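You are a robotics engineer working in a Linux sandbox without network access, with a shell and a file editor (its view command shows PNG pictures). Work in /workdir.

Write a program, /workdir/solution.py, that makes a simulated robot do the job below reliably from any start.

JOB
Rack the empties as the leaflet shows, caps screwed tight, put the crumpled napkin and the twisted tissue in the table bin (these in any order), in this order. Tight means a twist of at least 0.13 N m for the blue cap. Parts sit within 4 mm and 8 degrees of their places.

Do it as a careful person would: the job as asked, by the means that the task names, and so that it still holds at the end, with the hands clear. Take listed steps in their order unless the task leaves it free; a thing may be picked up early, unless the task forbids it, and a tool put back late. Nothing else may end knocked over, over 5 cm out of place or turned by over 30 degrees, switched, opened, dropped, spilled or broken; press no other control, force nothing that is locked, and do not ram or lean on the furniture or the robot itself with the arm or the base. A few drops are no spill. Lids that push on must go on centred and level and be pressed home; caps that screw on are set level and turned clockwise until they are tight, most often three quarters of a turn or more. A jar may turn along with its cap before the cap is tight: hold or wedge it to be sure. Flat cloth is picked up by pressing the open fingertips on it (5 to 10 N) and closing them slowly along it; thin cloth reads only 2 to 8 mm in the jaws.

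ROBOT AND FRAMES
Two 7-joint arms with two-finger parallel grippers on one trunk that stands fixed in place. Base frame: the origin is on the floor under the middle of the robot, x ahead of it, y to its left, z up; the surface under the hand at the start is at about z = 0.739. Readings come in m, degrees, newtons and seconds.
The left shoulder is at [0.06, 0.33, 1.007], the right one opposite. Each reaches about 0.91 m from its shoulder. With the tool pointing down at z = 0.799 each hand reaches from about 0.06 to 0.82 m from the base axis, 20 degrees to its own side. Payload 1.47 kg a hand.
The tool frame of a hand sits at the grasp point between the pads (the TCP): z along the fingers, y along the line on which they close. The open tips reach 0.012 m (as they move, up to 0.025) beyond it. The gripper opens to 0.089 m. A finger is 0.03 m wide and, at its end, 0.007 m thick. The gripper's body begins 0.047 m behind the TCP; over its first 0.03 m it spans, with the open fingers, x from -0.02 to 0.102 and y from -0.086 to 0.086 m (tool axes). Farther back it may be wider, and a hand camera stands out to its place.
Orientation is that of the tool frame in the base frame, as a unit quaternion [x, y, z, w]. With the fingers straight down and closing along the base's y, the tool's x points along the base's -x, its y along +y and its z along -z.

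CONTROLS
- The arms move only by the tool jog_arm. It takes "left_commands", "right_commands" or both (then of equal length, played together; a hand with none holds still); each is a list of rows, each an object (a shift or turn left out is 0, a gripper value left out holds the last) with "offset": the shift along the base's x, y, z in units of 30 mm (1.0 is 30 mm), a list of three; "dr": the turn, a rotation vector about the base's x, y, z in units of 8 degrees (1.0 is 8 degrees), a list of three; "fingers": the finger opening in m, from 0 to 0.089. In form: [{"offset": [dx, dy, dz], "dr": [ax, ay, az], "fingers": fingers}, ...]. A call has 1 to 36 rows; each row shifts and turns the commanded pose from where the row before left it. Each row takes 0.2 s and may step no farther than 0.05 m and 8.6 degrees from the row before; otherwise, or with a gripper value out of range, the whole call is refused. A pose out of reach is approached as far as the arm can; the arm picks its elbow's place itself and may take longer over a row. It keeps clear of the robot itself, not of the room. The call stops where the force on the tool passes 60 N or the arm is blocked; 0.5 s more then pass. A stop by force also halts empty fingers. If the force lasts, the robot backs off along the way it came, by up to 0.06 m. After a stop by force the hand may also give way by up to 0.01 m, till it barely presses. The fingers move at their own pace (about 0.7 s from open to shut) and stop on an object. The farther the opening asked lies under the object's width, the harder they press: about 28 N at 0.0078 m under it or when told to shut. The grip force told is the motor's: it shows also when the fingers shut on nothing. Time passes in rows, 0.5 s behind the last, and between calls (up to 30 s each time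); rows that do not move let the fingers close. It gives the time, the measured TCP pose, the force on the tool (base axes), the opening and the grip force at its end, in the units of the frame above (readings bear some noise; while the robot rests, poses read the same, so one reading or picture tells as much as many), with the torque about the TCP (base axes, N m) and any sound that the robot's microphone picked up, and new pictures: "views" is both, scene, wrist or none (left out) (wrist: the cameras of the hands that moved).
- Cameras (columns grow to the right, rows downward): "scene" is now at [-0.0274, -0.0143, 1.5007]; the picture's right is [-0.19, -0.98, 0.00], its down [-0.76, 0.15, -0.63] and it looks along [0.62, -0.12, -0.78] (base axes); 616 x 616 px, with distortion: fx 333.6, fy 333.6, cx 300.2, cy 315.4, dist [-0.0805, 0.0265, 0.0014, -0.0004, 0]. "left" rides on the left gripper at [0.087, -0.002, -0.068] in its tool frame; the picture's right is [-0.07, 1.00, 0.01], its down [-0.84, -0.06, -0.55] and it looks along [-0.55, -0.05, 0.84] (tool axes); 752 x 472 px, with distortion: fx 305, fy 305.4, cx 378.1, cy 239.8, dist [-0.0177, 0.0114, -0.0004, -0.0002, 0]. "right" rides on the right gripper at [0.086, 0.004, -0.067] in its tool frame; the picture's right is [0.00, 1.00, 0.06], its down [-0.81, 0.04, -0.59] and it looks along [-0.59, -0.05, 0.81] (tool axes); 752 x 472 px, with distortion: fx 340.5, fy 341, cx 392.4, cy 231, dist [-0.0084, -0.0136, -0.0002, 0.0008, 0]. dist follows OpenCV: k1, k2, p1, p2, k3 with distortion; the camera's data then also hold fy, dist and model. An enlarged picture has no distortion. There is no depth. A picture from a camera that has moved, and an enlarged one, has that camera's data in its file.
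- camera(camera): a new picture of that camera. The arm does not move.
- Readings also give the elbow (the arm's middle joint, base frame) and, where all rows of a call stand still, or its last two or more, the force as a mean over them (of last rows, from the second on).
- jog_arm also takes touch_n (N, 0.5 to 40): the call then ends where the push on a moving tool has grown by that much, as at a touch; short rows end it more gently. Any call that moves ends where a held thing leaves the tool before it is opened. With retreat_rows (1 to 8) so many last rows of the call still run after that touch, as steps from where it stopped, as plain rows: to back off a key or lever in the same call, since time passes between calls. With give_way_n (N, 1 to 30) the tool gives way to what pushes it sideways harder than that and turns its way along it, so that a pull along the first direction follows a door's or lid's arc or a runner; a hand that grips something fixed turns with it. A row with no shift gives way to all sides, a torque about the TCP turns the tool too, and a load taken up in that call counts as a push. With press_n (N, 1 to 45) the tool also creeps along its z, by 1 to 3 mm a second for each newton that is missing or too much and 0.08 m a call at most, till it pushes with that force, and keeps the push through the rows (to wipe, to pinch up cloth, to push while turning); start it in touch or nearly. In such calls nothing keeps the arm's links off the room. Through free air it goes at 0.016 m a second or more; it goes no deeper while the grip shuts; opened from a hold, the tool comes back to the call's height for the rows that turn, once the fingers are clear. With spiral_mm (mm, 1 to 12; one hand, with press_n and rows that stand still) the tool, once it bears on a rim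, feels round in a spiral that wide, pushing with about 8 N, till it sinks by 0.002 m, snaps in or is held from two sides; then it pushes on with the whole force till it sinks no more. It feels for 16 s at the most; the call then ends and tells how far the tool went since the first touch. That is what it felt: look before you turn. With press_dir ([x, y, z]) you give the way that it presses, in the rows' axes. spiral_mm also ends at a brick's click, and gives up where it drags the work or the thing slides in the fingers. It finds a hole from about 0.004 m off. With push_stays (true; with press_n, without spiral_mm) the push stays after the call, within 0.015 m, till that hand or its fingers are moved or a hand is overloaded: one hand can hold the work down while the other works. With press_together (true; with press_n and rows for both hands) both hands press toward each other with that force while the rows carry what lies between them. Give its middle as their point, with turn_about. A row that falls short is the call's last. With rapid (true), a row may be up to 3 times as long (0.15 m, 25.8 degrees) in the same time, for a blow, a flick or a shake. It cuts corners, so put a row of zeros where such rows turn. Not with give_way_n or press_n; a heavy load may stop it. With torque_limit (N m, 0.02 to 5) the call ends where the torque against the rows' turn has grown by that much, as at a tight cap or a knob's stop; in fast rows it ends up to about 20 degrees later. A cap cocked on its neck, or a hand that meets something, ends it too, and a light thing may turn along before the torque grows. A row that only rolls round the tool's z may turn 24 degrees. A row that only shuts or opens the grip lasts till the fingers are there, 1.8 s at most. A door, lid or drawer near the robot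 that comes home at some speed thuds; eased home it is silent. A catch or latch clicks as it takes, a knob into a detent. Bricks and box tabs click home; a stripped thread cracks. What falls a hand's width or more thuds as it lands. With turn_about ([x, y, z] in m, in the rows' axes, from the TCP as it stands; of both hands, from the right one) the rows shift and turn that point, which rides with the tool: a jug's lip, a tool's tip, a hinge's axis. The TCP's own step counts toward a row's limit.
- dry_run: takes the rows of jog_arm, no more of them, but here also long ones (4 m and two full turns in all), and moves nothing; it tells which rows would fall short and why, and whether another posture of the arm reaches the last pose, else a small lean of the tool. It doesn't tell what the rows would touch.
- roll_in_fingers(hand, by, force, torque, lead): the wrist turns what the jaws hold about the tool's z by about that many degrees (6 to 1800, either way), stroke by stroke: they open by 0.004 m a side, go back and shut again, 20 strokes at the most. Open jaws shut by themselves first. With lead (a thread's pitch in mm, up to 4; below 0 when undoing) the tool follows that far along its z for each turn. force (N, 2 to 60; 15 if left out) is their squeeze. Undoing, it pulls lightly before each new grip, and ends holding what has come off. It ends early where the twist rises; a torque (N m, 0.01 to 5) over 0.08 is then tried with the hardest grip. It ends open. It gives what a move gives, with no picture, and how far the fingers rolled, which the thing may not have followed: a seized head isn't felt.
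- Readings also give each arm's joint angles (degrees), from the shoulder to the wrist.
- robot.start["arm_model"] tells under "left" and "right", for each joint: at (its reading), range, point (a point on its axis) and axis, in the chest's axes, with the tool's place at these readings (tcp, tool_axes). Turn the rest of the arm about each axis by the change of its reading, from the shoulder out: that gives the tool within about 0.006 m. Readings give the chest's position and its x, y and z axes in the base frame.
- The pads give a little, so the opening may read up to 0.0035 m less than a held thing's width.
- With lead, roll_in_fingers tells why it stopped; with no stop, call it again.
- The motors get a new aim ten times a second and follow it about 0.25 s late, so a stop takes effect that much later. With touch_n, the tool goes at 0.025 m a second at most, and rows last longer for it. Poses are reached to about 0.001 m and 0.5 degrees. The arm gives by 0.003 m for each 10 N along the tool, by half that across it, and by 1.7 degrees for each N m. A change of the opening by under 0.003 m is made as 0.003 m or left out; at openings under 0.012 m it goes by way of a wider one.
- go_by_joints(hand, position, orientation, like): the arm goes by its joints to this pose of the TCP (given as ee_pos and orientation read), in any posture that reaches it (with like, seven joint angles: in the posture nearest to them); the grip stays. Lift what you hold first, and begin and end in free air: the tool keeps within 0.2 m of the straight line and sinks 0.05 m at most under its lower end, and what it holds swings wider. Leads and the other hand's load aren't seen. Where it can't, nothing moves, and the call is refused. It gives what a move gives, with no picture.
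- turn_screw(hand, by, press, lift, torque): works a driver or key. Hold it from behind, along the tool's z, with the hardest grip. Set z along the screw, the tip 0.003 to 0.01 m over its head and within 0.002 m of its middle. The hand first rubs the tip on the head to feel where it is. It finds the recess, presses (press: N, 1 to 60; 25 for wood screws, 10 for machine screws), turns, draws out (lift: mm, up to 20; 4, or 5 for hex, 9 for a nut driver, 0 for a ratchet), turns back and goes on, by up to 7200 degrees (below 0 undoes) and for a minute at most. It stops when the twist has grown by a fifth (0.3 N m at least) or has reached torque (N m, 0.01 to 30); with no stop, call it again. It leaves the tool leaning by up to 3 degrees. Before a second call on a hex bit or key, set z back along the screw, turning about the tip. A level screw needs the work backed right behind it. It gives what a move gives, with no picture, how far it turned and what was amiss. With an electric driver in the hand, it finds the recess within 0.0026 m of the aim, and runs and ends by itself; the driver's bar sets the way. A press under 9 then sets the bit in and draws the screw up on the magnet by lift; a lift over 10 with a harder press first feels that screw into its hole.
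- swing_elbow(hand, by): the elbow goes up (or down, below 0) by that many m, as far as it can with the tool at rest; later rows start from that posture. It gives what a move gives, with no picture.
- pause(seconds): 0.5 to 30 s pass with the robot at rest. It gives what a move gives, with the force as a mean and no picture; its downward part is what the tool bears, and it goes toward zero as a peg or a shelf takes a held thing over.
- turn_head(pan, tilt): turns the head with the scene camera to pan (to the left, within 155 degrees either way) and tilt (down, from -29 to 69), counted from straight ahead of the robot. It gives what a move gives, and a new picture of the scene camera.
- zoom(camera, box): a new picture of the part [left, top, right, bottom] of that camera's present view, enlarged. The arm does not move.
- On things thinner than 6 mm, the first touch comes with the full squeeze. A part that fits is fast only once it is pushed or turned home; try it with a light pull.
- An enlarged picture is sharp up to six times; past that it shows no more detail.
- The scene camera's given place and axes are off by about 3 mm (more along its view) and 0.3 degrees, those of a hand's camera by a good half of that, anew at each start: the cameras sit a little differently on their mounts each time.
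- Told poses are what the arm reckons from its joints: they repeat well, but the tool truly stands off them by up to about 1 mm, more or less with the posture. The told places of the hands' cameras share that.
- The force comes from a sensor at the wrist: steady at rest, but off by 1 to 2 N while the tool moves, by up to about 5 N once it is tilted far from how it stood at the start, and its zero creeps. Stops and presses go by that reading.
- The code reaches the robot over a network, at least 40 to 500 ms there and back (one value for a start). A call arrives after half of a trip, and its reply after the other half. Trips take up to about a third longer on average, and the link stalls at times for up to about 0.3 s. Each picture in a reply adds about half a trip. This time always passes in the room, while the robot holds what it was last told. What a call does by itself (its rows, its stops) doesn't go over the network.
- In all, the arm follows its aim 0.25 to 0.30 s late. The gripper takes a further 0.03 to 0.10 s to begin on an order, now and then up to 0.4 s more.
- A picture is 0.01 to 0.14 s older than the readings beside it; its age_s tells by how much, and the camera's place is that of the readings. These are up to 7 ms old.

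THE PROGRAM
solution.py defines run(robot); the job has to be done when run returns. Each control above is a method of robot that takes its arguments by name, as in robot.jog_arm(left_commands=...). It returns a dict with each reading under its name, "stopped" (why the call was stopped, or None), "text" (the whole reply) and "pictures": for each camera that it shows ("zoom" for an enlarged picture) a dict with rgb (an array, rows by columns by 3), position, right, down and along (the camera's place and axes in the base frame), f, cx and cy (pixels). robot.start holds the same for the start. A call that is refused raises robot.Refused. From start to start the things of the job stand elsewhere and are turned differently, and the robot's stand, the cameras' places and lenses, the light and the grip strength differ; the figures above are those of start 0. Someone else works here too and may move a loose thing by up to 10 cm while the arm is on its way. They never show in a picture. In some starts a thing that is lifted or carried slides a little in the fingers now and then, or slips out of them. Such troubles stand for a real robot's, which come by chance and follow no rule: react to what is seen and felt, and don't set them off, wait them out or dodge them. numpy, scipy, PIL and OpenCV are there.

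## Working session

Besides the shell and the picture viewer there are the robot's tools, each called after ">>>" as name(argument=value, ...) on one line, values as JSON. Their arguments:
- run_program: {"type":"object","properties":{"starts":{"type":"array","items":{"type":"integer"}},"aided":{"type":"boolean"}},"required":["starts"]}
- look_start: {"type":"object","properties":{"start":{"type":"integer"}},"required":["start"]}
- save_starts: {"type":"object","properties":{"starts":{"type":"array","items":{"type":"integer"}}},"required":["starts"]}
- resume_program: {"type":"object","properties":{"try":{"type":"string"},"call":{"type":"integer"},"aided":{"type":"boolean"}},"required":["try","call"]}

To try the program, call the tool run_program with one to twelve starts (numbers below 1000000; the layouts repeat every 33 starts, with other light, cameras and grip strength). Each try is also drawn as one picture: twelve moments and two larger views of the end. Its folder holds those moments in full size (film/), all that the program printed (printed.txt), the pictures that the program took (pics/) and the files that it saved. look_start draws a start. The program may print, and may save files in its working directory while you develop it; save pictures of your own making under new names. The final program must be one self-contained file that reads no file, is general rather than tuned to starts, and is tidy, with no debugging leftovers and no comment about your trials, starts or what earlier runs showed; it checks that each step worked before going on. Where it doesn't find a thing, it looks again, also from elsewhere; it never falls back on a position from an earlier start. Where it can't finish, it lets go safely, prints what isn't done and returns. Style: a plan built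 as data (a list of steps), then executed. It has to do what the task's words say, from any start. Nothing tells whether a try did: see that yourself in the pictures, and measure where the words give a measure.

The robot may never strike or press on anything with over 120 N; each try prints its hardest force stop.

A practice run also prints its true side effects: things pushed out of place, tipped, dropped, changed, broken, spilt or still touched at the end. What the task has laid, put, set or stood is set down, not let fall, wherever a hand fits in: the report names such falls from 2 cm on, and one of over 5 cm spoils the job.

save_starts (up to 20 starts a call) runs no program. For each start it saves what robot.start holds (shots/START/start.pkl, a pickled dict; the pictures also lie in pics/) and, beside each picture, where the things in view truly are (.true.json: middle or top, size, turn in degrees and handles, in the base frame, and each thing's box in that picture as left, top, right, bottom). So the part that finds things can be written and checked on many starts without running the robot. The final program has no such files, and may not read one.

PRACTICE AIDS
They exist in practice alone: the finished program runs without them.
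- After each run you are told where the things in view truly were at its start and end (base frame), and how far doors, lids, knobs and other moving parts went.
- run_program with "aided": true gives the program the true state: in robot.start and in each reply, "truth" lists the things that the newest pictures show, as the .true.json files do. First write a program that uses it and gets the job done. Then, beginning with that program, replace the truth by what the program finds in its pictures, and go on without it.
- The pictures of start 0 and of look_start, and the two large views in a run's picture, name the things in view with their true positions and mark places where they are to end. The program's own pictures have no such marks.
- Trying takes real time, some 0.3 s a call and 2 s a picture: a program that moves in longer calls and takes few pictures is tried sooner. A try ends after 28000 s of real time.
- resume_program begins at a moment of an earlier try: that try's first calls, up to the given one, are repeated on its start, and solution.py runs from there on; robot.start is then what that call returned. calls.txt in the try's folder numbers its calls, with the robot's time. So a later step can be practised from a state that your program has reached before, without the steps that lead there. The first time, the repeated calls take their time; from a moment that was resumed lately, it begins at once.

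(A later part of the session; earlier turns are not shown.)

```bash
cd /workdir; cat src/20_view.py src/25_find.py src/27_stock.py
```

```text
# ---------------------------------------------------------------------------------------------
# Pictures
# ---------------------------------------------------------------------------------------------

@dataclass
class Camera:
    """What has been learnt about a camera: how it sits on its mount, and how it renders colours."""
    doubt: np.ndarray       # how far the told place may be off, in metres and radians
    mount: np.ndarray = field(default_factory=lambda: np.zeros(6))
    wood: np.ndarray = None
    white: np.ndarray = field(default_factory=lambda: np.zeros(2))


class View:
    """A picture together with its camera's place and lens."""

    def __init__(self, camera, picture, robot_parts=()):
        self.camera = camera
        self.log = np.log(cv2.GaussianBlur(picture["rgb"].astype(np.float32), (0, 0), 0.7) + 6.0)
        speckle = np.abs(cv2.Laplacian(self.log, -1)).mean(-1)
        self.grain = cv2.medianBlur(cv2.convertScaleAbs(speckle, alpha=500), 21) / np.float32(500)
        self.told = (np.array(picture["position"], float),
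                     np.array([picture[k] for k in ("right", "down", "along")], float))
        self.focal = np.array([picture["f"], picture.get("fy", picture["f"])], float)
        self.centre = np.array([picture["cx"], picture["cy"]], float)
        self.dist = np.array(picture.get("dist", np.zeros(5)), float)
        self.size = np.array(self.log.shape[1::-1])
        self.robot_parts = robot_parts
        self.colours = None
        self.cover([])

    @property
    def origin(self):
        return self.told[0] + self.camera.mount[:3] @ self.told[1]

    @property
    def axes(self):
        return cv2.Rodrigues(self.camera.mount[3:])[0] @ self.told[1]

    @property
    def tint(self):
        """How red and how blue each pixel is against its green, whatever its brightness."""
        return self.log[..., ::2] - self.log[..., 1:2]

    def project(self, points):
        """Pixels of points; what lies behind or far beside the camera lands outside the picture."""
        p = (points - self.origin) @ self.axes.T
        xy = p[..., :2] / np.maximum(p[..., 2:], 1e-3)
        xy /= np.maximum(np.abs(xy).max(-1, keepdims=True) / 20, 1)
        if self.dist.any():
            k1, k2, p1, p2, k3 = self.dist
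            x, y = np.moveaxis(np.clip(xy, -1.6, 1.6), -1, 0)
            r2 = np.minimum(x * x + y * y, 2.4)
            xy = xy * (1 + r2 * (k1 + r2 * (k2 + r2 * k3)))[..., None] + np.stack(
                [2 * p1 * x * y + p2 * (r2 + 2 * x * x), p1 * (r2 + 2 * y * y) + 2 * p2 * x * y], axis=-1)
        return xy * self.focal + self.centre

    def sharpness(self, point):
        """Pixels per metre at a point."""
        return self.focal[0] / max((point - self.origin) @ self.axes[2], 0.03)

    def cover(self, bodies):
        """From now on, leave out the pixels that show the robot or one of these bodies."""
        self.hidden = np.zeros(self.log.shape[:2], np.uint8)
        for points in [*self.robot_parts, *(body.skin() for body in bodies)]:
            points = points[(points - self.origin) @ self.axes[2] > 0.005]
            if len(points) > 2:
                cv2.fillConvexPoly(self.hidden, cv2.convexHull(np.round(self.project(points)).astype(np.int32)), 1)
        self.hidden = cv2.dilate(self.hidden, np.ones((5, 5), np.uint8))
        self.hidden[[0, 1, -2, -1]] = self.hidden[:, [0, 1, -2, -1]] = 1

    def cover_before(self, body, bodies):
        """Cover those of the bodies that stand between the camera and this one."""
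        rays = self.origin + np.linspace(0.2, 0.96, 48)[:, None, None] * (body.skin()[::3] - self.origin)
        self.cover([other for other in bodies if other is not body and other.distance(rays).min() < 0.003])

    def cells(self, pixels):
        """The rows and columns of pixels, and which of them are not covered."""
        u, v = np.moveaxis(np.clip(pixels + 0.5, 0, self.size - 1).astype(int), -1, 0)
        return (v, u), self.hidden[v, u] == 0

    def box_round(self, points):
        """The box for zoom() that shows these points, in the picture's own proportions."""
        pixels = np.clip(self.project(points), 0, self.size)
        low, high = pixels.min(0), pixels.max(0)
        half = self.size / 2 * np.clip(np.max((high - low) / self.size), 1 / 6, 1.0)
        middle = np.clip((low + high) / 2, half, self.size - half)
        return [int(round(v)) for v in (*(middle - half), *(middle + half))]

    def colour(self, name):
        """How much each pixel has of a named colour, from 0 to 1."""
        if self.colours is None:
            off = self.tint - self.camera.wood
            wood = (np.abs(off).max(-1) < 0.1) & (self.hidden == 0)
            light = self.log[..., 1] - (np.median(self.log[..., 1][wood]) if wood.sum() > 500 else 4.0)
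            blue = ramp((self.tint - self.camera.white) @ [-1, 1], 0.05, 0.35)
            grey = ramp(-off[..., 0], 0.15, 0.35)
            pale = ramp(light, 0.35, 0.8) * ramp(-off[..., 0], 0.1, 0.25) * (1 - blue)
            glare = (light > 0.9) & (cv2.morphologyEx(light, cv2.MORPH_GRADIENT, np.ones((5, 5))) < 0.03)
            self.colours = {
                "blue": blue,
                "yellow": ramp(-off[..., 1], 0.35, 0.75),
                "amber": ramp(-off[..., 1], 0.05, 0.22) * ramp(light, 0.0, 0.2),
                "pale": pale,
                "crumpled": pale * (1 - 0.42 * ndimage.maximum_filter(glare, 13)),
                "dark": ramp(-light, -0.5, 0.2) * grey,
                "other": ramp(-off[..., 0], 0.05, 0.16) * ramp(light, -0.15, 0.1),
            }
        return self.colours[name]

    def trace(self, body, reach):
        """A body's edges in this picture: pixels, normals, which can be seen, and how strong an edge of the
        right contrast there is at each whole pixel up to this reach to both sides."""
        points, directions, contrasts, facing = body.outline(self.origin)
        pixels = self.project(points)
        normals = unit(self.project(points + 1e-3 * directions) - pixels)[..., ::-1] * [1, -1]
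        cells, shown = self.cells(pixels)
        probes = np.concatenate(np.broadcast_arrays(pixels, normals, contrasts), -1, dtype=np.float32).reshape(-1, 3, 2)
        strength = np.vstack([self.edges(*batch.swapaxes(0, 1), reach)
                              for batch in np.array_split(probes, len(probes) // 20000 + 1)]).reshape(*shown.shape, -1)
        noise = 1.5 * self.grain[cells][..., None]
        return pixels, normals, facing & shown, np.sqrt(np.maximum(strength ** 2 - noise ** 2, 0))

    def edges(self, pixels, normals, contrasts, reach):
        """The strength of steps and ridges along a short line through each pixel."""
        line = pixels[:, None] + np.arange(-reach - 2, reach + 3, dtype=np.float32)[:, None] * normals[:, None]
        values = cv2.remap(self.log, line, None, cv2.INTER_LINEAR, borderMode=cv2.BORDER_REPLICATE)
        step = values[:, 3:-1] - values[:, 1:-3]
        ridge = values[:, 2:-2] - (values[:, 4:] + values[:, :-4]) / 2
        light = np.exp(values[..., 1] - values[..., 1].max(-1, keepdims=True))
        signed = contrasts[:, :1] * (light[:, 3:-1] - light[:, 1:-3]) + contrasts[:, 1:] * (step[..., 2] - step[..., 0])
        return np.where(contrasts.any(-1, keepdims=True), np.maximum(signed, 0),
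                        np.sqrt(np.mean(step ** 2 + ridge ** 2, axis=-1)))


def ramp(value, low, high):
    return np.clip((value - low) / (high - low), 0, 1)


def colour_share(views, colour, points):
    """The mean of a colour over the last axis of points, held down where little of them is seen."""
    total, seen = 0.0, 0.3 * points.shape[-2]
    for view in views:
        cells, shown = view.cells(view.project(points))
        total, seen = total + (view.colour(colour)[cells] * shown).sum(-1), seen + shown.sum(-1)
    return total / seen


def edge_share(views, body, slack):
    """How much of a body's outline lies on edges, within a slack; and how much of it is seen at all."""
    total, seen = 0.0, 0.0
    for view in views:
        middle = body.outline(view.origin)[0].reshape(-1, 3).mean(0)
        *_, shown, strength = view.trace(body, int(slack * view.sharpness(middle) + 0.5))
        total, seen = total + (ramp(strength.max(-1), 0.04, 0.16) * shown).mean(-1), seen + shown.mean(-1)
    return total / (seen + 0.1), seen


def plainest(views, poses, slack):
    """The index of that one of a body's many poses for which its edges speak most."""
    share, seen = edge_share(views, poses, slack)
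    return np.argmax((share - 0.3) * seen)


def snap(build, start, doubt, views, reaches):
    """Adjust figures, each within about its doubt, till the body built from them lies on the pictures' edges."""
    start, doubt = np.asarray(start, float), np.asarray(doubt, float)
    scaled = np.zeros(len(start))
    for reach in reaches:
        body, matches = build(start + scaled * doubt), []
        for view in views:
            span = int(reach * view.sharpness(body.skin().mean(0))) + 2
            pixels, normals, shown, strength = view.trace(body, span)
            if shown.sum() < 5:
                continue
            peak = 1 + np.argmax((strength * np.exp(-(np.arange(-span, span + 1) / span) ** 2))[:, 1:-1], axis=1)
            before, at, after = (strength[np.arange(len(peak)), peak + k] for k in (-1, 0, 1))
            offset = peak - span + np.clip((after - before) / (2 * np.maximum(2 * at - before - after, 1e-6)), -1, 1)
            weight = shown * ramp(at, 0.03, 0.16) / (0.25 * span)
            matches.append((view, dot(pixels, normals) + offset, normals, weight))

        def misfit(figures):
            trial = build(start + figures * doubt)
            errors = [weight * (dot(view.project(trial.outline(view.origin)[0]), normals) - target)
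                      for view, target, normals, weight in matches]
            errors = np.concatenate([np.zeros(0), *errors])
            return np.concatenate([0.5 * np.sign(errors) * np.sqrt(np.log1p(errors ** 2)), figures])

        scaled = least_squares(misfit, scaled, diff_step=None, xtol=1e-3, ftol=1e-4, max_nfev=12).x
    return build(start + scaled * doubt)


# ---------------------------------------------------------------------------------------------
# Finding things in pictures
# ---------------------------------------------------------------------------------------------

FINE = (0.004, 0.002, 0.001)        # how far an edge is sought in the rounds of a fit


def best_run(values):
    """Start, end and sum of the stretch with the largest sum."""
    total = np.concatenate([[0.0], np.cumsum(values)])
    end = int(np.argmax(total - np.minimum.accumulate(total)))
    start = int(np.argmin(total[:end + 1]))
    return start, end, total[end] - total[start]


def wood_tint(view, points):
    """The table's tint, from points of which many lie on it."""
    cells, shown = view.cells(view.project(points))
    tints = view.tint[cells][shown]
    wood = np.median(tints[tints[:, 0] > np.median(tints[:, 0])], axis=0)
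    return np.median(tints[np.abs(tints - wood).max(-1) < 0.15], axis=0)


def find_table(view, z):
    """The rectangle on level z that the table's colour fills best."""
    ahead = angle_of(view.axes[2])
    steps = np.arange(-1.0, 1.0, 0.01)
    middle = 0.7 * bearing(ahead) + z * UP

    def plan(yaw):
        return middle + steps[:, None, None] * bearing(yaw) + steps[None, :, None] * bearing(yaw + 90)

    wood = wood_tint(view, plan(ahead)[75:110, 60:140])
    gain = (np.abs(view.tint - wood).max(axis=-1) < 0.3 * wood[0]) - 0.3
    best = None
    for yaw in ahead + np.arange(-40.0, 40.0, 0.5):
        where, shown = view.cells(view.project(plan(yaw)))
        cells = gain[where] * shown
        rows = (75, 120)
        for _ in range(3):
            *cols, _ = best_run(cells[rows[0]:rows[1]].sum(0))
            *rows, total = best_run(cells[:, cols[0]:cols[1]].sum(1))
        if best is None or total > best[0]:
            best = total, yaw, (np.array([rows, cols]) - 100.5) * 0.01
    _, yaw, ends = best
    ends[1, 0] = max(ends[1, 0], ends[1, 1] - Table.WIDTH)
    centre = middle + ends[0].mean() * bearing(yaw) + ends[1].mean() * bearing(yaw + 90)
    return Table(centre, yaw, (ends[:, 1] - ends[:, 0]) / 2)


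def find_fixture(views, shape, places, yaws, scales):
    """The pale fixture that best matches the pictures, fitted to their edges, and how well it does."""
    pale, rest = shape(np.zeros(3), 0.0).patches()
    inside = shape(np.zeros(3), np.median(yaws)).point(pale.mean(0))
    places = places[np.argsort(-colour_share(views, "pale", places[:, None] + inside))[:1500]]
    found = []
    for scale in scales:
        poses = shape(np.repeat(places, len(yaws), axis=0), np.tile(yaws, len(places)), scale)
        best = np.argmax(colour_share(views, "pale", poses.point(pale))
                         - colour_share(views, "pale", poses.point(rest)))
        fit = snap(lambda f: shape(f[:3], *f[3:]), [*poses.place[best], poses.yaw[best], scale],
                   [0.02, 0.02, 0.005, 5, 0.04], views, (0.025, 0.015, 0.008, 0.004))
        found.append((edge_share(views, fit, 0.004)[0], fit))
    return max(found, key=lambda pair: pair[0])[::-1]


def align_cameras(views, caddy, doubt, reaches):
    """Fit the caddy and the cameras' mounts together, and return the caddy."""
    cameras = list({id(view.camera): view.camera for view in views}.values())

    def build(figures):
        for camera, mount in zip(cameras, figures[5:].reshape(-1, 6)):
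            camera.mount = mount
        return Caddy(figures[:3], *figures[3:5])

    return snap(build, np.concatenate([caddy.place, [caddy.yaw, caddy.scale], *(c.mount for c in cameras)]),
                np.concatenate([doubt, *(c.doubt for c in cameras)]), views, reaches)


def disc(radius):
    """The middle of a level disc, and six points round it."""
    return np.vstack([np.zeros(3), radius * bearing(np.arange(0.0, 360.0, 60.0))])


def likeness(views, thing):
    """How well the colours of a thing, in one pose or many, agree with the pictures."""
    def share(height, points, colour):
        return colour_share(views, colour, thing.at(height * thing.scale[0])[..., None, :] + points)

    shares = [share(height, disc(radius), colour) for height, radius, colour in thing.kind.patches]
    height, _, colour = thing.kind.patches[0]
    around = share(height, disc(thing.profile[1].max() + 0.012)[1:], colour)
    return np.maximum(shares[0] - 0.6 * around, 0) * np.mean(np.add(shares, 0.3), axis=0)


def shifted(thing, figures):
    """A thing moved by x and y and turned on the table, by one set of these figures or many."""
    axis = Rotation.from_rotvec(figures[..., 2:3] * UP, degrees=True).apply(thing.axis)
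    return replace(thing, foot=thing.middle + figures[..., :3] * [1, 1, 0] - axis * thing.height / 2, axis=axis)


def refit(views, thing, reaches, growth=1e-6):
    """The thing moved along the table, turned if it lies and grown if it may, till it meets the pictures' edges."""
    return snap(lambda figures: replace(shifted(thing, figures), scale=thing.scale + figures[3:]),
                np.zeros(5), [0.01, 0.01, 6.0, growth, growth], views, reaches)


def find_near(views, thing, spread):
    """A thing where its edges are best seen within this spread of where it was, and how well they are."""
    steps = np.arange(-spread, spread + 0.001, 0.002)
    turns = range(-90, 90, 10) if thing.kind.name == "cap" else (-4, 0, 4)
    moves = np.array(list(product(steps, steps, turns if thing.toppled else [0])))
    best = moves[plainest(views, shifted(thing, moves), 0.001)]
    thing = refit(views, shifted(thing, best), FINE[1:])
    return thing, edge_share(views, thing, 0.0005)[0]


def find_thing(views, kind, scale, places, lying=False):
    """The pose at one of these places of the table in which a thing best matches the pictures, and how well."""
    thing = Thing(kind, places, UP, scale)
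    first, radius, colour = kind.patches[0]
    rise = kind.rest[0] * scale[1] if lying else first * scale[0]
    share = colour_share(views, colour, places[:, None] + rise * UP + disc(radius / 2)[[0, 1, 3, 5]])
    places = places[np.argsort(-share)[:250 if lying else 4000]]
    if lying:
        thing = thing.laid_down(np.repeat(places, 72, axis=0), np.tile(np.arange(0.0, 360.0, 5.0), len(places)))
    else:
        thing.foot, thing.axis = places, np.tile(UP, (len(places), 1))
    colours = likeness(views, thing)
    keep = np.argsort(-colours)[:1200 if lying else 600]
    thing.foot, thing.axis = thing.foot[keep], thing.axis[keep]
    slack, growth = (0.006, 0.05) if kind.name == "bin" else (0.003, 1e-6)
    best = np.argmax(np.sqrt(colours[keep]) * edge_share(views, thing, slack)[0])
    thing.foot, thing.axis = thing.foot[best], thing.axis[best]
    thing = refit(views, thing, (2 * slack, slack, 0.002), growth)
    if lying:
        ways_round = [find_near(views, shifted(thing, np.array([0.0, 0.0, turn])), 0.02)[0] for turn in (0, 180)]
        thing = max(thing, *ways_round, key=partial(match, views))
    return thing, match(views, thing)


def match(views, thing):
    return float(np.sqrt(likeness(views, thing)) * edge_share(views, thing, 0.0015)[0])


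def find_paper(views, plan, step):
    """The largest lump on this grid of table points that could be a wad of paper, or None."""
    white = colour_share(views, "crumpled", plan[..., None, :] + 0.012 * UP) > 0.55
    lumps, count = ndimage.label(ndimage.binary_opening(white), np.ones((3, 3)))
    rim = np.ones_like(white)
    rim[1:-1, 1:-1] = False
    paper, largest = None, 0.0004
    for label in set(range(1, count + 1)) - set(lumps[rim]):
        spots = plan[lumps == label]
        area = len(spots) * step ** 2
        axis = np.linalg.svd(spots - spots.mean(0), full_matrices=False)[2][0]
        frame = np.array([axis, np.cross(UP, axis)])
        low, high = np.percentile((spots - spots.mean(0)) @ frame.T, [1, 99], axis=0)
        length, width = high - low + step
        if largest < area < 0.004 and length < 0.13 and width < 0.065:
            foot = spots.mean(0) + (low[0] - step / 2) * axis + PAPER_MIDDLE * UP
            paper, largest = Thing(KINDS["paper"], foot, axis, np.array([length, np.clip(width / 2, .014, .022)])), area
    return paper


def find_close(view, thing, spread, lenience=0.0):
    """A thing as one picture from close by shows it, within this spread of where it should be; or None."""
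    if thing.kind.name == "paper":
        spine = thing.at(np.linspace(0.3, 0.7, 9)[:, None] * thing.height)
        return thing if colour_share([view], "other", spine) + 3 * lenience > 0.5 else None
    found, share = find_near([view], thing, spread)
    return found if share + lenience > (0.35 if thing.toppled else 0.48) else None


def is_mouth_up(view, cap):
    """Whether a cap shows a bright rim round a darker inside."""
    spokes = cap.radius(0) * bearing(ALL_ROUND)
    rim, inside = (view.log[..., 1][view.cells(view.project(cap.at(cap.height) + np.multiply.outer(parts, spokes)))[0]]
                   for parts in ((0.85, 0.93), (0.6, 0.7)))
    return np.percentile(rim.max(0) - inside.mean(0), 30) > 0.10


def follow_caddy(views, caddy, reaches):
    """The caddy moved along the table till it meets the pictures' edges, and how well the part that is seen does."""
    caddy = snap(lambda f: Caddy(caddy.place + [f[0], f[1], 0], caddy.yaw + f[2], caddy.scale),
                 np.zeros(3), [0.01, 0.01, 3.0], views, reaches)
    share, seen = edge_share(views, caddy, 0.0015)
    return caddy, share + 0.05 / (seen + 0.1)


def find_load(view, load, place, axes):
    """A load as it has swung, and perhaps slid, between the pads."""
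    ways = np.array([np.cross([0, 1, 0], UP @ axes), [0, 1, 0], -UP @ axes])     # out, across and down
    pads = np.array([0, 0, 0.012])

    def build(figures):
        turn = Rotation.from_rotvec(figures[..., 3:] @ ways[:2], degrees=True)
        foot = pads + turn.apply(load.foot - pads) + figures[..., :3] @ ways
        return carried(replace(load, foot=foot, axis=turn.apply(load.axis)), place, axes)

    slides = np.array(list(product(range(-8, 9, 2), [0], range(-36, 40, 3), [0], range(-15, 16, 3)))) / [1e3, 1, 1e3, 1, 1]
    slides = slides[slides[:, 2] < -(load.at(load.height) - 2 * pads) @ ways[2]]
    stayed = snap(build, np.zeros(5), [0.0004, 0.0003, 0.001, 1.0, 1.0], [view], FINE)
    slid = snap(build, slides[plainest([view], build(slides), 0.001)], [0.002, 0.0003, 0.002, 2.0, 2.0], [view], FINE)
    gain = edge_share([view], slid, 0.0007)[0] - edge_share([view], stayed, 0.0007)[0]
    return as_load(slid if gain > 0.12 else stayed, place, axes)


# ---------------------------------------------------------------------------------------------
# Taking stock of the table
# ---------------------------------------------------------------------------------------------

def locate_fixtures(world, wholes, views):
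    """Bring caddy and leaflet up to date. The first sight of them also teaches each camera's colours."""
    table, share = world.table, 0.0
    for view in wholes:
        view.camera.wood = wood_tint(view, table.grid(0.02))
    if world.caddy:
        for view in views:
            view.cover([body for body in world.bodies() if isinstance(body, Thing)])
        caddy, share = follow_caddy(views, world.caddy, (0.008, *FINE))
    if share < 0.6:
        for view in views:
            view.cover([])
        caddy, _ = find_fixture(wholes, Caddy, table.grid(0.01).reshape(-1, 3), table.yaw + np.arange(-75, 76, 7.5), [1])
        if world.caddy:
            caddy = Caddy(np.array([*caddy.place[:2], world.level]), caddy.yaw, world.caddy.scale)
        else:
            caddy = align_cameras(views, caddy, [0.02, 0.02, 0.01, 8, 0.06], (0.012, 0.006, 0.003, 0.002))
        caddy, share = follow_caddy(views, caddy, (0.008, *FINE))
    if share < 0.35:
        raise Setback("the caddy is not to be seen")
    world.caddy, table.centre[2] = caddy, caddy.place[2]
    if world.leaflet is None:
        for view in wholes:
            cells, _ = view.cells(view.project(caddy.point(caddy.patches()[0])))
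            view.camera.white = np.median(view.tint[cells], axis=0)
        for view in wholes + views:
            view.colours = None
            view.cover([caddy])
        world.leaflet, _ = find_fixture(wholes, Leaflet, table.grid(0.015).reshape(-1, 3),
                                        table.yaw + np.arange(-30, 31, 5), [0.94, 1.0, 1.06])


def search(views, world, name):
    """The best match for a thing anywhere in reach that no known body accounts for, or None."""
    for view in views:
        view.cover(world.bodies())
    if name == "paper":
        return find_paper(views, world.table.grid(0.003)[4:-4, 4:-4], 0.003)
    places = world.table.grid(0.004)[3:-3, 3:-3].reshape(-1, 3)
    reach = np.min([np.linalg.norm((places - shoulder)[:, :2], axis=1) for shoulder in SHOULDER.values()], axis=0)
    places = places[(reach < 0.96) & (world.caddy.distance(places) > 0)]
    kind, scale = KINDS[name], np.full(2, 1.0 if name == "bin" else world.caddy.scale)
    found = [find_thing(views, kind, scale, places)]
    if name != "bin" and (name == "bottle" or found[0][1] < 0.5 or world.done):
        found.append(find_thing(views, kind, scale, places, lying=True))
    thing, share = max(found, key=lambda pair: pair[1] + 0.08 * pair[0].upright)
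    return thing if share > kind.likely else None


def follow(views, world, thing):
    """A known thing where it is now, or None if it is gone. What can't be seen is taken to have stayed."""
    spot, others = np.array([*thing.middle[:2], world.level]), [body for body in world.bodies() if body is not thing]
    if thing.kind.name == "paper":
        for view in views:
            view.cover(others)
        steps = np.arange(-0.07, 0.07, 0.002)[:, None]
        found = find_paper(views, spot + steps[:, None] * [1, 0, 0] + steps * [0, 1, 0], 0.002)
    else:
        for view in views:
            view.cover_before(thing, others)
        resting = thing.laid_down(spot, angle_of(thing.axis)) if thing.toppled else thing.set_down(spot)
        found, share = find_near(views, resting, 0.008)
        if thing is world.bin and not world.done:
            found = refit(views, found, FINE, 0.05)
        found = found if share > 0.5 and match(views, found) > thing.kind.likely else None
    seen = sum(view.cells(view.project(thing.skin()))[1].mean() for view in views)
    return found or (thing if seen < 0.7 else None)


def take_stock(world, views):
    """Bring the bin and the loose things up to date, the plainest to see first."""
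    world.bin = world.bin and follow(views, world, world.bin)
    world.loose = list(filter(None, [follow(views, world, thing) for thing in world.loose]))
    world.bin = world.bin or search(views, world, "bin")
    for name in ("cup", "can", "bottle", "paper", "cap", "glass"):
        while world.missing()[name] and (thing := search(views, world, name)):
            world.loose.append(thing)
```

```bash
cd /workdir; cat src/30_plan.py
```

```text
# ---------------------------------------------------------------------------------------------
# Choosing grasps and routes
# ---------------------------------------------------------------------------------------------

FAR = 0.03          # clearances beyond this do not matter
TALLEST = 0.21      # nothing that may have been moved stands higher than this
TIGHT = 0.0015      # the least clearance for a slow, straight approach
TIPPING = (57, -31)     # the tilts between which a cap is tipped by a quarter turn
SPARE = 0.0015      # kept in hand while planning, so that a plan holds when things sit a little differently


@dataclass(eq=False)
class Limb:
    """A stretch of the arm that is at rest."""
    start: np.ndarray
    end: np.ndarray
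    radius: float

    def skin(self):
        ball = self.radius * unit(np.array([d for d in product((-1, 0, 1), repeat=3) if any(d)]))
        return np.vstack([self.start + ball, self.end + ball])

    def distance(self, points):
        run = self.end - self.start
        nearest = self.start + np.clip((points - self.start) @ run / (run @ run), 0, 1)[..., None] * run
        return np.linalg.norm(points - nearest, axis=-1) - self.radius


def nearest_body(points, bodies, far=FAR):
    """The least distance from these bodies over the last axis of points."""
    least = np.full(points.shape[:-1], far)
    for body in bodies:
        skin = body.skin()
        near = np.all((points > skin.min(0) - far) & (points < skin.max(0) + far), axis=-1)
        least[near] = np.minimum(least[near], body.distance(points[near]))
    return least.min(-1)


def lookout(table, side):
    """Where a hand waits: high above the table, its camera on its own half of it."""
    away = table.point(-0.2, 0.45 if side == "left" else -0.45) - SHOULDER[side]
    yaw = angle_of(away)
    x, y, _ = SHOULDER[side] + 0.35 * bearing(yaw)
    return np.array([x, y, 1.30, yaw, 27 + np.degrees(np.arctan2(np.hypot(*away[:2]) - 0.35, 0.68))])


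class Space:
    """The room that one arm moves in while the other waits."""

    def __init__(self, world, side, without=None, spare=0.0):
        self.side, self.table, self.setbacks, self.spare = side, world.table, world.setbacks, spare
        other = SIDES[side == "left"]
        waiting = lookout(world.table, other)
        *_, elbow, wrist = posture(other, waiting)
        self.bodies = [body for body in world.bodies() if body is not without]
        self.bodies += [Limb(elbow, wrist, 0.07), Limb(wrist, waiting[:3], 0.11)]

    def clearance(self, poses, opening, load=None, between_fingers=None):
        """How clear hand, forearm and load keep in each pose; -1 where the arm does not reach it."""
        slack, _, elbow, wrist = posture(self.side, poses)
        able = slack > 3 * self.spare - 0.010
        fingers, rest = (to_base(poses[able], cloud) for cloud in hand_points(round(opening * 1000)))
        forearm = elbow[able][:, None] + np.linspace(0.3, 1, 6)[:, None] * (wrist - elbow)[able][:, None]
        if load:
            fingers = np.concatenate([fingers, to_base(poses[able], load.skin())], axis=1)
        hand, floor = np.concatenate([fingers, rest], axis=1), self.table.centre[2]
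        clear = np.full(len(poses), -1.0)
        clear[able] = np.min([
            nearest_body(hand, self.bodies),
            nearest_body(rest, [between_fingers] if between_fingers else []) + 0.004,
            nearest_body(forearm, self.bodies, 0.1) - 0.07,
            np.minimum(self.table.distance(hand).min(-1), self.table.distance(forearm).min(-1) - 0.07),
            np.minimum(rest[..., 2].min(-1) - 0.004, fingers[..., 2].min(-1) + 0.015) - floor], axis=0)
        return clear - self.spare

    def column_clearance(self, poses, opening, rise, between_fingers=None):
        """The least clearance on the way straight down to each pose from this far above."""
        column = poses[:, None] + np.linspace(0, rise, 4)[:, None] * [0, 0, 1, 0, 0]
        able = posture(self.side, column)[0].min(-1) > 4 * self.spare - 0.006
        clear = np.full(len(poses), -1.0)
        clear[able] = self.clearance(column[able].reshape(-1, 5), opening, None, between_fingers).reshape(-1, 4).min(-1)
        return clear

    def windings(self, poses):
        """These poses with their yaw counted in each way that the last joint might allow, clockwise."""
        poses = np.vstack([poses + [0, 0, 0, turn, 0] for turn in (-360, 0, 360)])
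        poses = poses[np.abs(poses[:, 3] - angle_of(poses[:, :3] - SHOULDER[self.side])) < 200]
        return poses[np.argsort(-poses[:, 3], kind="stable")]

    def novelty(self, poses):
        """A liking for some yaws and tilts that shifts with each setback, so that no attempt repeats the last."""
        phases = np.radians(poses[:, 3:] * [1, 6] + self.setbacks * np.array([137, 100]))
        return 0.25 * min(self.setbacks, 4) * np.cos(phases).sum(1)

    def best_pose(self, poses, opening, rise, between_fingers=None, least=TIGHT):
        """The pose that is best come down on from this far above, and its merit."""
        poses = self.windings(poses)
        clear = self.column_clearance(poses, opening, rise, between_fingers)
        merit = np.interp(clear, [TIGHT, 0.007, 0.018], [-6, -2, 0]) - (posture(self.side, poses)[1] / 140) ** 2
        merit = np.where(clear >= least, merit + self.novelty(poses), -np.inf)
        return poses[np.argmax(merit)] if clear.max() >= least else None, merit.max()

    def viewpoints(self, target, span):
        """Clear poses from which the hand's camera looks at a point from this far."""
        yaw, tilt = (grid.ravel() for grid in np.meshgrid(ALL_ROUND, (0.0, 15.0, 30.0, 45.0, 60.0)))
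        sight = np.array([0.087, 0.0, -0.068]) + span * np.array([-0.45, 0.0, 0.89])
        poses = self.windings(np.column_stack([target - tool_axes(yaw, tilt) @ sight, yaw, tilt]))
        return poses[(self.clearance(poses, WIDE_OPEN) >= FAR) & (posture(self.side, poses)[0] > 0)]

    def waypoints(self, start, goal, laden):
        """Poses that a route may turn at: above its ends, nearer to the shoulder and round about it."""
        shoulder, nodes = SHOULDER[self.side], [] if laden else [lookout(self.table, self.side)]
        tilts = {start[4], goal[4]} | (set() if laden else {20.0})
        for end in (start, goal):
            ahead, span = float(angle_of(end[:3] - shoulder)), gap(end, shoulder)
            places = [(0, min(span, most)) for most in (span, 0.60, 0.52, 0.42)] + [(-14, span), (14, span)]
            for (swing, reach), yaw, tilt, height in product(places, {start[3], goal[3], ahead}, tilts,
                                                             (0, 0.12, 0.19, 0.25, 0.32, 0.40)):
                x, y, _ = shoulder + reach * bearing(ahead + swing)
                nodes.append([x, y, max(end[2], self.table.centre[2] + height), yaw, tilt])
        return np.unique(np.round(nodes, 4), axis=0)

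    def route(self, start, goal, opening, load=None):
        """The corners of a clear way between two poses, as high and with as wide a berth as can be had; or None."""
        ends = np.array([start, goal])
        at_ends = self.clearance(ends, opening, load)

        def snag(berth, a, b):
            poses = between(a, b, 0.012, 6.0)
            away = np.linalg.norm((poses[:, None] - ends) * [1, 1, 1, 0.001, 0.001], axis=-1)
            needed = np.where(away < 0.1, at_ends - 0.002 + 0.12 * away, berth).min(-1, initial=berth)
            for first in range(min(len(poses), 3)):
                lacking = needed[first::3] - self.clearance(poses[first::3], opening, load)
                if lacking.max() > 0:
                    return poses[first::3][np.argmax(lacking)]
            return None

        if at_ends[1] < 0:
            return None
        nodes = self.waypoints(start, goal, bool(load))
        clear = self.clearance(nodes, opening, load)
        for berth in (0.028, 0.015, 0.006):
            free = np.vstack([ends, nodes[clear > berth]])
            lowest = to_base(free, load.skin() if load else np.array([fingertip(opening) * UP]))[..., 2].min(-1)
            way = best_way(free, np.maximum(self.table.centre[2] + TALLEST - lowest, 0), partial(snag, berth))
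            if way is not None:
                return way
        return None


def best_way(nodes, depths, snag):
    """The corners of a short way from the first node to the second that shuns going across at some depth.

    Legs are tried as they come up: snag tells where one is blocked. Legs that pass near a snag are tried last.
    """
    legs = (nodes[:, None] - nodes) * [1, 1, 1, 0.002, 0.002]
    across = np.linalg.norm(legs * [1, 1, 0, 1, 1], axis=-1)
    cost = 0.05 + np.linalg.norm(legs, axis=-1) + 12 * across * (depths[:, None] + depths)
    passed = set()
    for _ in range(400):
        before, path = dijkstra(cost, indices=1, return_predecessors=True)[1], [0]
        if before[0] < 0:
            break
        while path[-1] != 1:
            path.append(before[path[-1]])
        for leg in zip(path, path[1:]):
            if leg not in passed and (pose := snag(*nodes[list(leg)])) is not None:
                cost[leg] = cost[leg[::-1]] = np.inf
                sights = unit((nodes - pose) * [1, 1, 1, 0.0003, 0.001])
                cost += 0.3 * (sights @ sights.T < -0.9)
                break
            passed.add(leg)
        else:
            return nodes[path[1:]]
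    return None


def pose_with(load, foot, yaws, tilt=None):
    """The poses that bring a load's foot to a point, one for each yaw; the load upright unless a tilt is given."""
    yaws = np.atleast_1d(yaws)
    if tilt is None:
        tilt = np.degrees(np.arctan2(load.axis[0], -load.axis[2]))
    return np.column_stack([foot - tool_axes(yaws, tilt) @ load.foot, yaws, np.full(len(yaws), tilt)])


@dataclass
class Grasp:
    """A way to hold a thing: where it then is in the tool frame, and the poses that take it so."""
    tilt: float         # the tool's tilt at which the thing stands upright
    load: Thing
    poses: np.ndarray
    width: float
    squeeze: float
    rise: float         # from this far above, the fingers are clear of the thing
    merit: float
    wedge: float = 0.0  # the fingers close this far above the pose, and then slide down over the thing
    slid: object = 0.0  # how the thing has moved in the fingers since

    @property
    def opening(self):
        return min(self.width + (0.026 if self.load.kind.name == "paper" else 0.018), WIDE_OPEN)

    @property
    def release(self):
        """The opening at which the thing is let go."""
        return self.width + (0.004 if self.load.kind.name == "paper" else 0.010)


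def grasp_of(thing, tilt, skew=0.0):
    """The grasp in which a thing stands upright when the tool has this tilt. A paper may be taken askew."""
    t = np.radians(tilt)
    up = np.array([np.sin(t), 0, -np.cos(t)])
    merit = -(tilt / 30) ** 2 * (1 if tilt > 0 else 3) - (skew / 18) ** 2
    width, wedge = 2 * thing.profile[1].max(), 0.034 * thing.kind.frail[thing.toppled]
    if thing.kind.name == "paper":
        foot = np.array([0, 0, fingertip(PAPER_PINCH)]) - (0.002 + 0.016 * abs(np.sin(t))) * up
        load = Thing(thing.kind, foot, up, np.array([2 * PAPER_MIDDLE, thing.height / 2]))
        yaws = angle_of(thing.axis) + np.unique([-skew, skew, 180 - skew, 180 + skew])
        poses = pose_with(load, thing.middle - PAPER_MIDDLE * UP, yaws)
        return Grasp(tilt, load, poses, width, width - PAPER_PINCH, 0.065, merit)
    if thing.upright:
        x = -0.012 * np.sin(t)
        level = max(thing.height - thing.kind.bite, 0.0025 + (0.016 - abs(x)) * abs(np.sin(t)))
        width = 2 * thing.radius(np.linspace(level, thing.height)).max()
        load = replace(thing, foot=np.array([x, 0, fingertip(width)]) - level * up, axis=up)
        poses = pose_with(load, thing.foot, ALL_ROUND)
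        return Grasp(tilt, load, poses, width, thing.kind.squeeze[0], thing.height - level + 0.035, merit, wedge)
    grip = np.array([0, 0, fingertip(width) - (0.004 if thing.kind.name == "cap" else 0.014)])
    load = replace(thing, foot=grip - 0.58 * thing.height * up, axis=up)
    yaw, lean = (angle_of(thing.axis), tilt - 90) if tilt > 0 else (angle_of(thing.axis) + 180, tilt + 90)
    poses = pose_with(load, thing.foot, yaw, lean)
    return Grasp(tilt, load, poses, width, thing.kind.squeeze[1], 0.08, -((abs(tilt) - 55) / 30) ** 2, wedge)


def picks(world, thing, to_stand=True):
    """Each way to take a thing, so as to stand it up or only to move it: the space, the grasp, the pose, their merit."""
    tilts = (0, 8, 16, 24, 32, 40, 48, 56, -10, -20, -30)
    if thing.toppled:
        tilts = (-75, -65, -55, -45, -33, 45, 57, 65, 75) if to_stand else (-105, -90, -75, -60, 75, 90, 105, 120)
    spaces = [Space(world, side, thing, SPARE) for side in SIDES]
    for skew, tilt, space in product((0, 12, 24, 36) if thing.kind.name == "paper" else [0], tilts, spaces):
        grasp = grasp_of(thing, float(tilt), skew)
        pose, merit = space.best_pose(grasp.poses, grasp.opening, grasp.rise, thing)
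        if pose is not None:
            yield space, grasp, pose, grasp.merit + merit


@dataclass
class Stand:
    """A landing: the thing is to stand upright on a point, come down on from some way above."""
    foot: np.ndarray
    rise: float = 0.05
    gently = 0.006      # the last stretch, where a touch is expected

    def pose(self, space, grasp):
        """The best pose to let go in, and its merit."""
        stood = replace(grasp.load, foot=self.foot, axis=UP)
        return space.best_pose(pose_with(grasp.load, self.foot, ALL_ROUND), grasp.release,
                               max(self.rise, grasp.rise - 0.015), stood)

    def aim(self, arm):
        """The pose that an arm above it has to go down to."""
        return pose_with(arm.load, self.foot, arm.pose[3])[0]


class Lay(Stand):
    """A landing on which a toppled thing is to lie again."""

    def __init__(self, lying):
        super().__init__(lying.foot)
        self.lying = lying

    def pose(self, space, grasp):
        return space.best_pose(grasp_of(self.lying, grasp.tilt).poses, grasp.release, grasp.rise, self.lying)

    def aim(self, arm):
        return pose_with(arm.load, self.foot, *arm.pose[3:])[0]


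class Neck(Stand):
    """A landing on a bottle's neck, from where the hand can turn clockwise as far as may be."""
    gently = CAP_SEATED + 0.005

    def stroke(self, space, grasp):
        """The poses of the longest turn round the neck."""
        poses = space.windings(pose_with(grasp.load, self.foot, ALL_ROUND))
        free = (space.column_clearance(poses, grasp.opening, self.rise) > 0.008) & (posture(space.side, poses)[0] > 0.01)
        first, last, _ = best_run(np.where(free, 1.0, -100.0))
        return poses[first:last]

    def pose(self, space, grasp):
        poses = self.stroke(space, grasp)
        return (poses[0], -20 / len(poses)) if len(poses) > 4 else (None, -np.inf)


@dataclass
class Drop:
    """A landing inside the bin, as far down as the hand fits with room to spare."""
    foot: np.ndarray
    height: float
    rise: float = 0.10

    def pose(self, space, grasp):
        for depth in (0.030, 0.020, 0.010, 0.0):
            poses = np.array([[*(self.foot + (self.height - depth) * UP), yaw, tilt]
                              for yaw in ALL_ROUND[::2] for tilt in (0, 15, 30, 45)])
            poses[:, :3] -= 0.015 * tool_axes(poses[:, 3], poses[:, 4])[..., 2] * [1, 1, 0]
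            pose, merit = space.best_pose(poses, grasp.release, self.rise, least=0.008)
            if pose is not None:
                return pose, merit / 3 + 100 * (depth - 0.03)
        return None, -np.inf


def landing_of(world, step):
    if step.thing == "paper":
        return Drop(world.bin.foot, world.bin.height)
    return Neck(world.racked(step).foot, 0.04) if step.thing == "cap" else Stand(world.racked(step).foot, 0.06)


@dataclass
class Transfer:
    """How one hand takes a thing and brings it to a landing."""
    side: str
    thing: Thing
    grasp: Grasp
    pick: np.ndarray
    landing: object


def best_transfer(world, things, landing):
    """The best way to bring one of these things to a landing, or None."""
    found, best = [], -np.inf
    for thing in things:
        for space, grasp, pick, taking in picks(world, thing, not isinstance(landing, Lay)):
            place, leaving = landing.pose(space, grasp) if taking > best - 1.5 else (None, 0)
            if place is not None:
                best = max(best, taking + leaving)
                found.append((taking + leaving, space, place, Transfer(space.side, thing, grasp, pick, landing)))
    for _, space, place, transfer in sorted(found, key=lambda entry: -entry[0])[:4]:
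        grasp = transfer.grasp
        if space.route(raised(transfer.pick, grasp.rise), raised(place, landing.rise), grasp.width, grasp.load) is not None:
            return transfer
    return None


def free_spots(world, origin, goal, without=None, count=12):
    """Points of the table with room round them, those on the way from an origin to a goal first."""
    spots = world.table.grid(0.025)[3:-3, 3:-3].reshape(-1, 3)
    others = [body for body in world.bodies() if body is not without]
    room = nearest_body(spots[:, None] + np.array([0.01, 0.03, 0.12])[:, None] * UP, others, 0.11)
    reach = np.sort([np.linalg.norm((spots - shoulder)[:, :2], axis=1) for shoulder in SHOULDER.values()], axis=0)
    detour = np.linalg.norm(spots - origin, axis=1) + np.linalg.norm(spots - goal, axis=1)
    merit = np.where((room > 0.05) & (reach[0] < 0.66) & (reach[0] > 0.36),
                     10 * room - 0.5 * detour - 2 * np.maximum(reach[1] - 0.66, 0), -np.inf)
    for _ in range(count):
        spot = spots[np.argmax(merit)]
        if np.isfinite(merit.max()):
            yield spot
        merit[np.linalg.norm(spots - spot, axis=1) < 0.2 / np.sqrt(count)] = -np.inf


def relay(world, thing, onward=None):
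    """A way to set a thing down on a free spot; if a landing is given, one from which it can go on to that."""
    for spot in free_spots(world, thing.middle, onward.foot if onward else thing.middle, thing if onward else None):
        stood = thing.set_down(spot)
        transfer = best_transfer(world, [thing], Stand(spot))
        if transfer and (onward is None or best_transfer(world.after(thing, stood), [stood], onward)):
            return transfer
    return None


def turn_round(world, thing):
    """A way to lay a toppled thing on a free spot, turned so that a hand can stand it up from there."""
    for spot, turn in product(free_spots(world, thing.middle, thing.middle, thing), (0, 60, -60)):
        lying = thing.laid_down(spot, angle_of(spot) + turn)
        transfer = best_transfer(world, [thing], Lay(lying))
        if transfer and relay(world.after(thing, lying), lying):
            return transfer
    return None


def tipping_pose(cap, yaw, tilt, offset, height):
    """The pose that has a cap's middle this high above its spot, held at the fingers' very ends and this far off centre."""
    pivot = np.array([offset, 0, fingertip(2 * cap.radius(0)) - 0.002])
    return np.array([*(cap.at(height) - tool_axes(yaw, tilt) @ pivot), yaw, tilt])


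def room_to_tip(world, holder, grasp, origin):
    """A free spot where the holder can set down a cap, and the side and yaw of a hand that can tip it there."""
    for spot, side in product(free_spots(world, origin, origin, count=60), SIDES):
        cap, space = grasp.load.set_down(spot), Space(world, side, spare=SPARE)
        yaws = angle_of(spot - SHOULDER[side]) + np.arange(-140.0, 141.0, 7.0)
        sweeps = [[tipping_pose(cap, yaw, tilt, -0.005, 0.012) for tilt in np.linspace(*TIPPING, 5)] for yaw in yaws]
        fit = space.column_clearance(np.vstack(sweeps), grasp.opening, 0.05).reshape(len(yaws), -1).min(1) > 0
        ease = np.where(fit, posture(side, np.array(sweeps))[0].min(1), -1)
        if fit.any() and Stand(spot).pose(Space(world, holder), grasp)[0] is not None:
            return spot, side, yaws[np.argmax(ease)]
    raise Setback("there is no room to turn the cap over")


def next_transfer(world, name, landing):
    """What to move next so that a thing of this name gets to its landing: the thing, or what hems it in."""
    things = [thing for thing in world.loose if thing.kind.name == name]
    transfer = best_transfer(world, [thing for thing in things if not thing.toppled], landing)
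    for thing in things:
        transfer = transfer or (any(picks(world, thing)) and relay(world, thing, landing))
    for thing in things if not transfer else ():
        transfer = transfer or (thing.toppled and turn_round(world, thing))
        neighbours = [other for other in world.loose if other is not thing and gap(other.middle, thing.middle) < 0.16]
        neighbours.sort(key=lambda other: (not any(picks(world.after(other), thing)), gap(other.middle, thing.middle)))
        for other in neighbours:
            transfer = transfer or relay(world, other)
    return transfer or None
```

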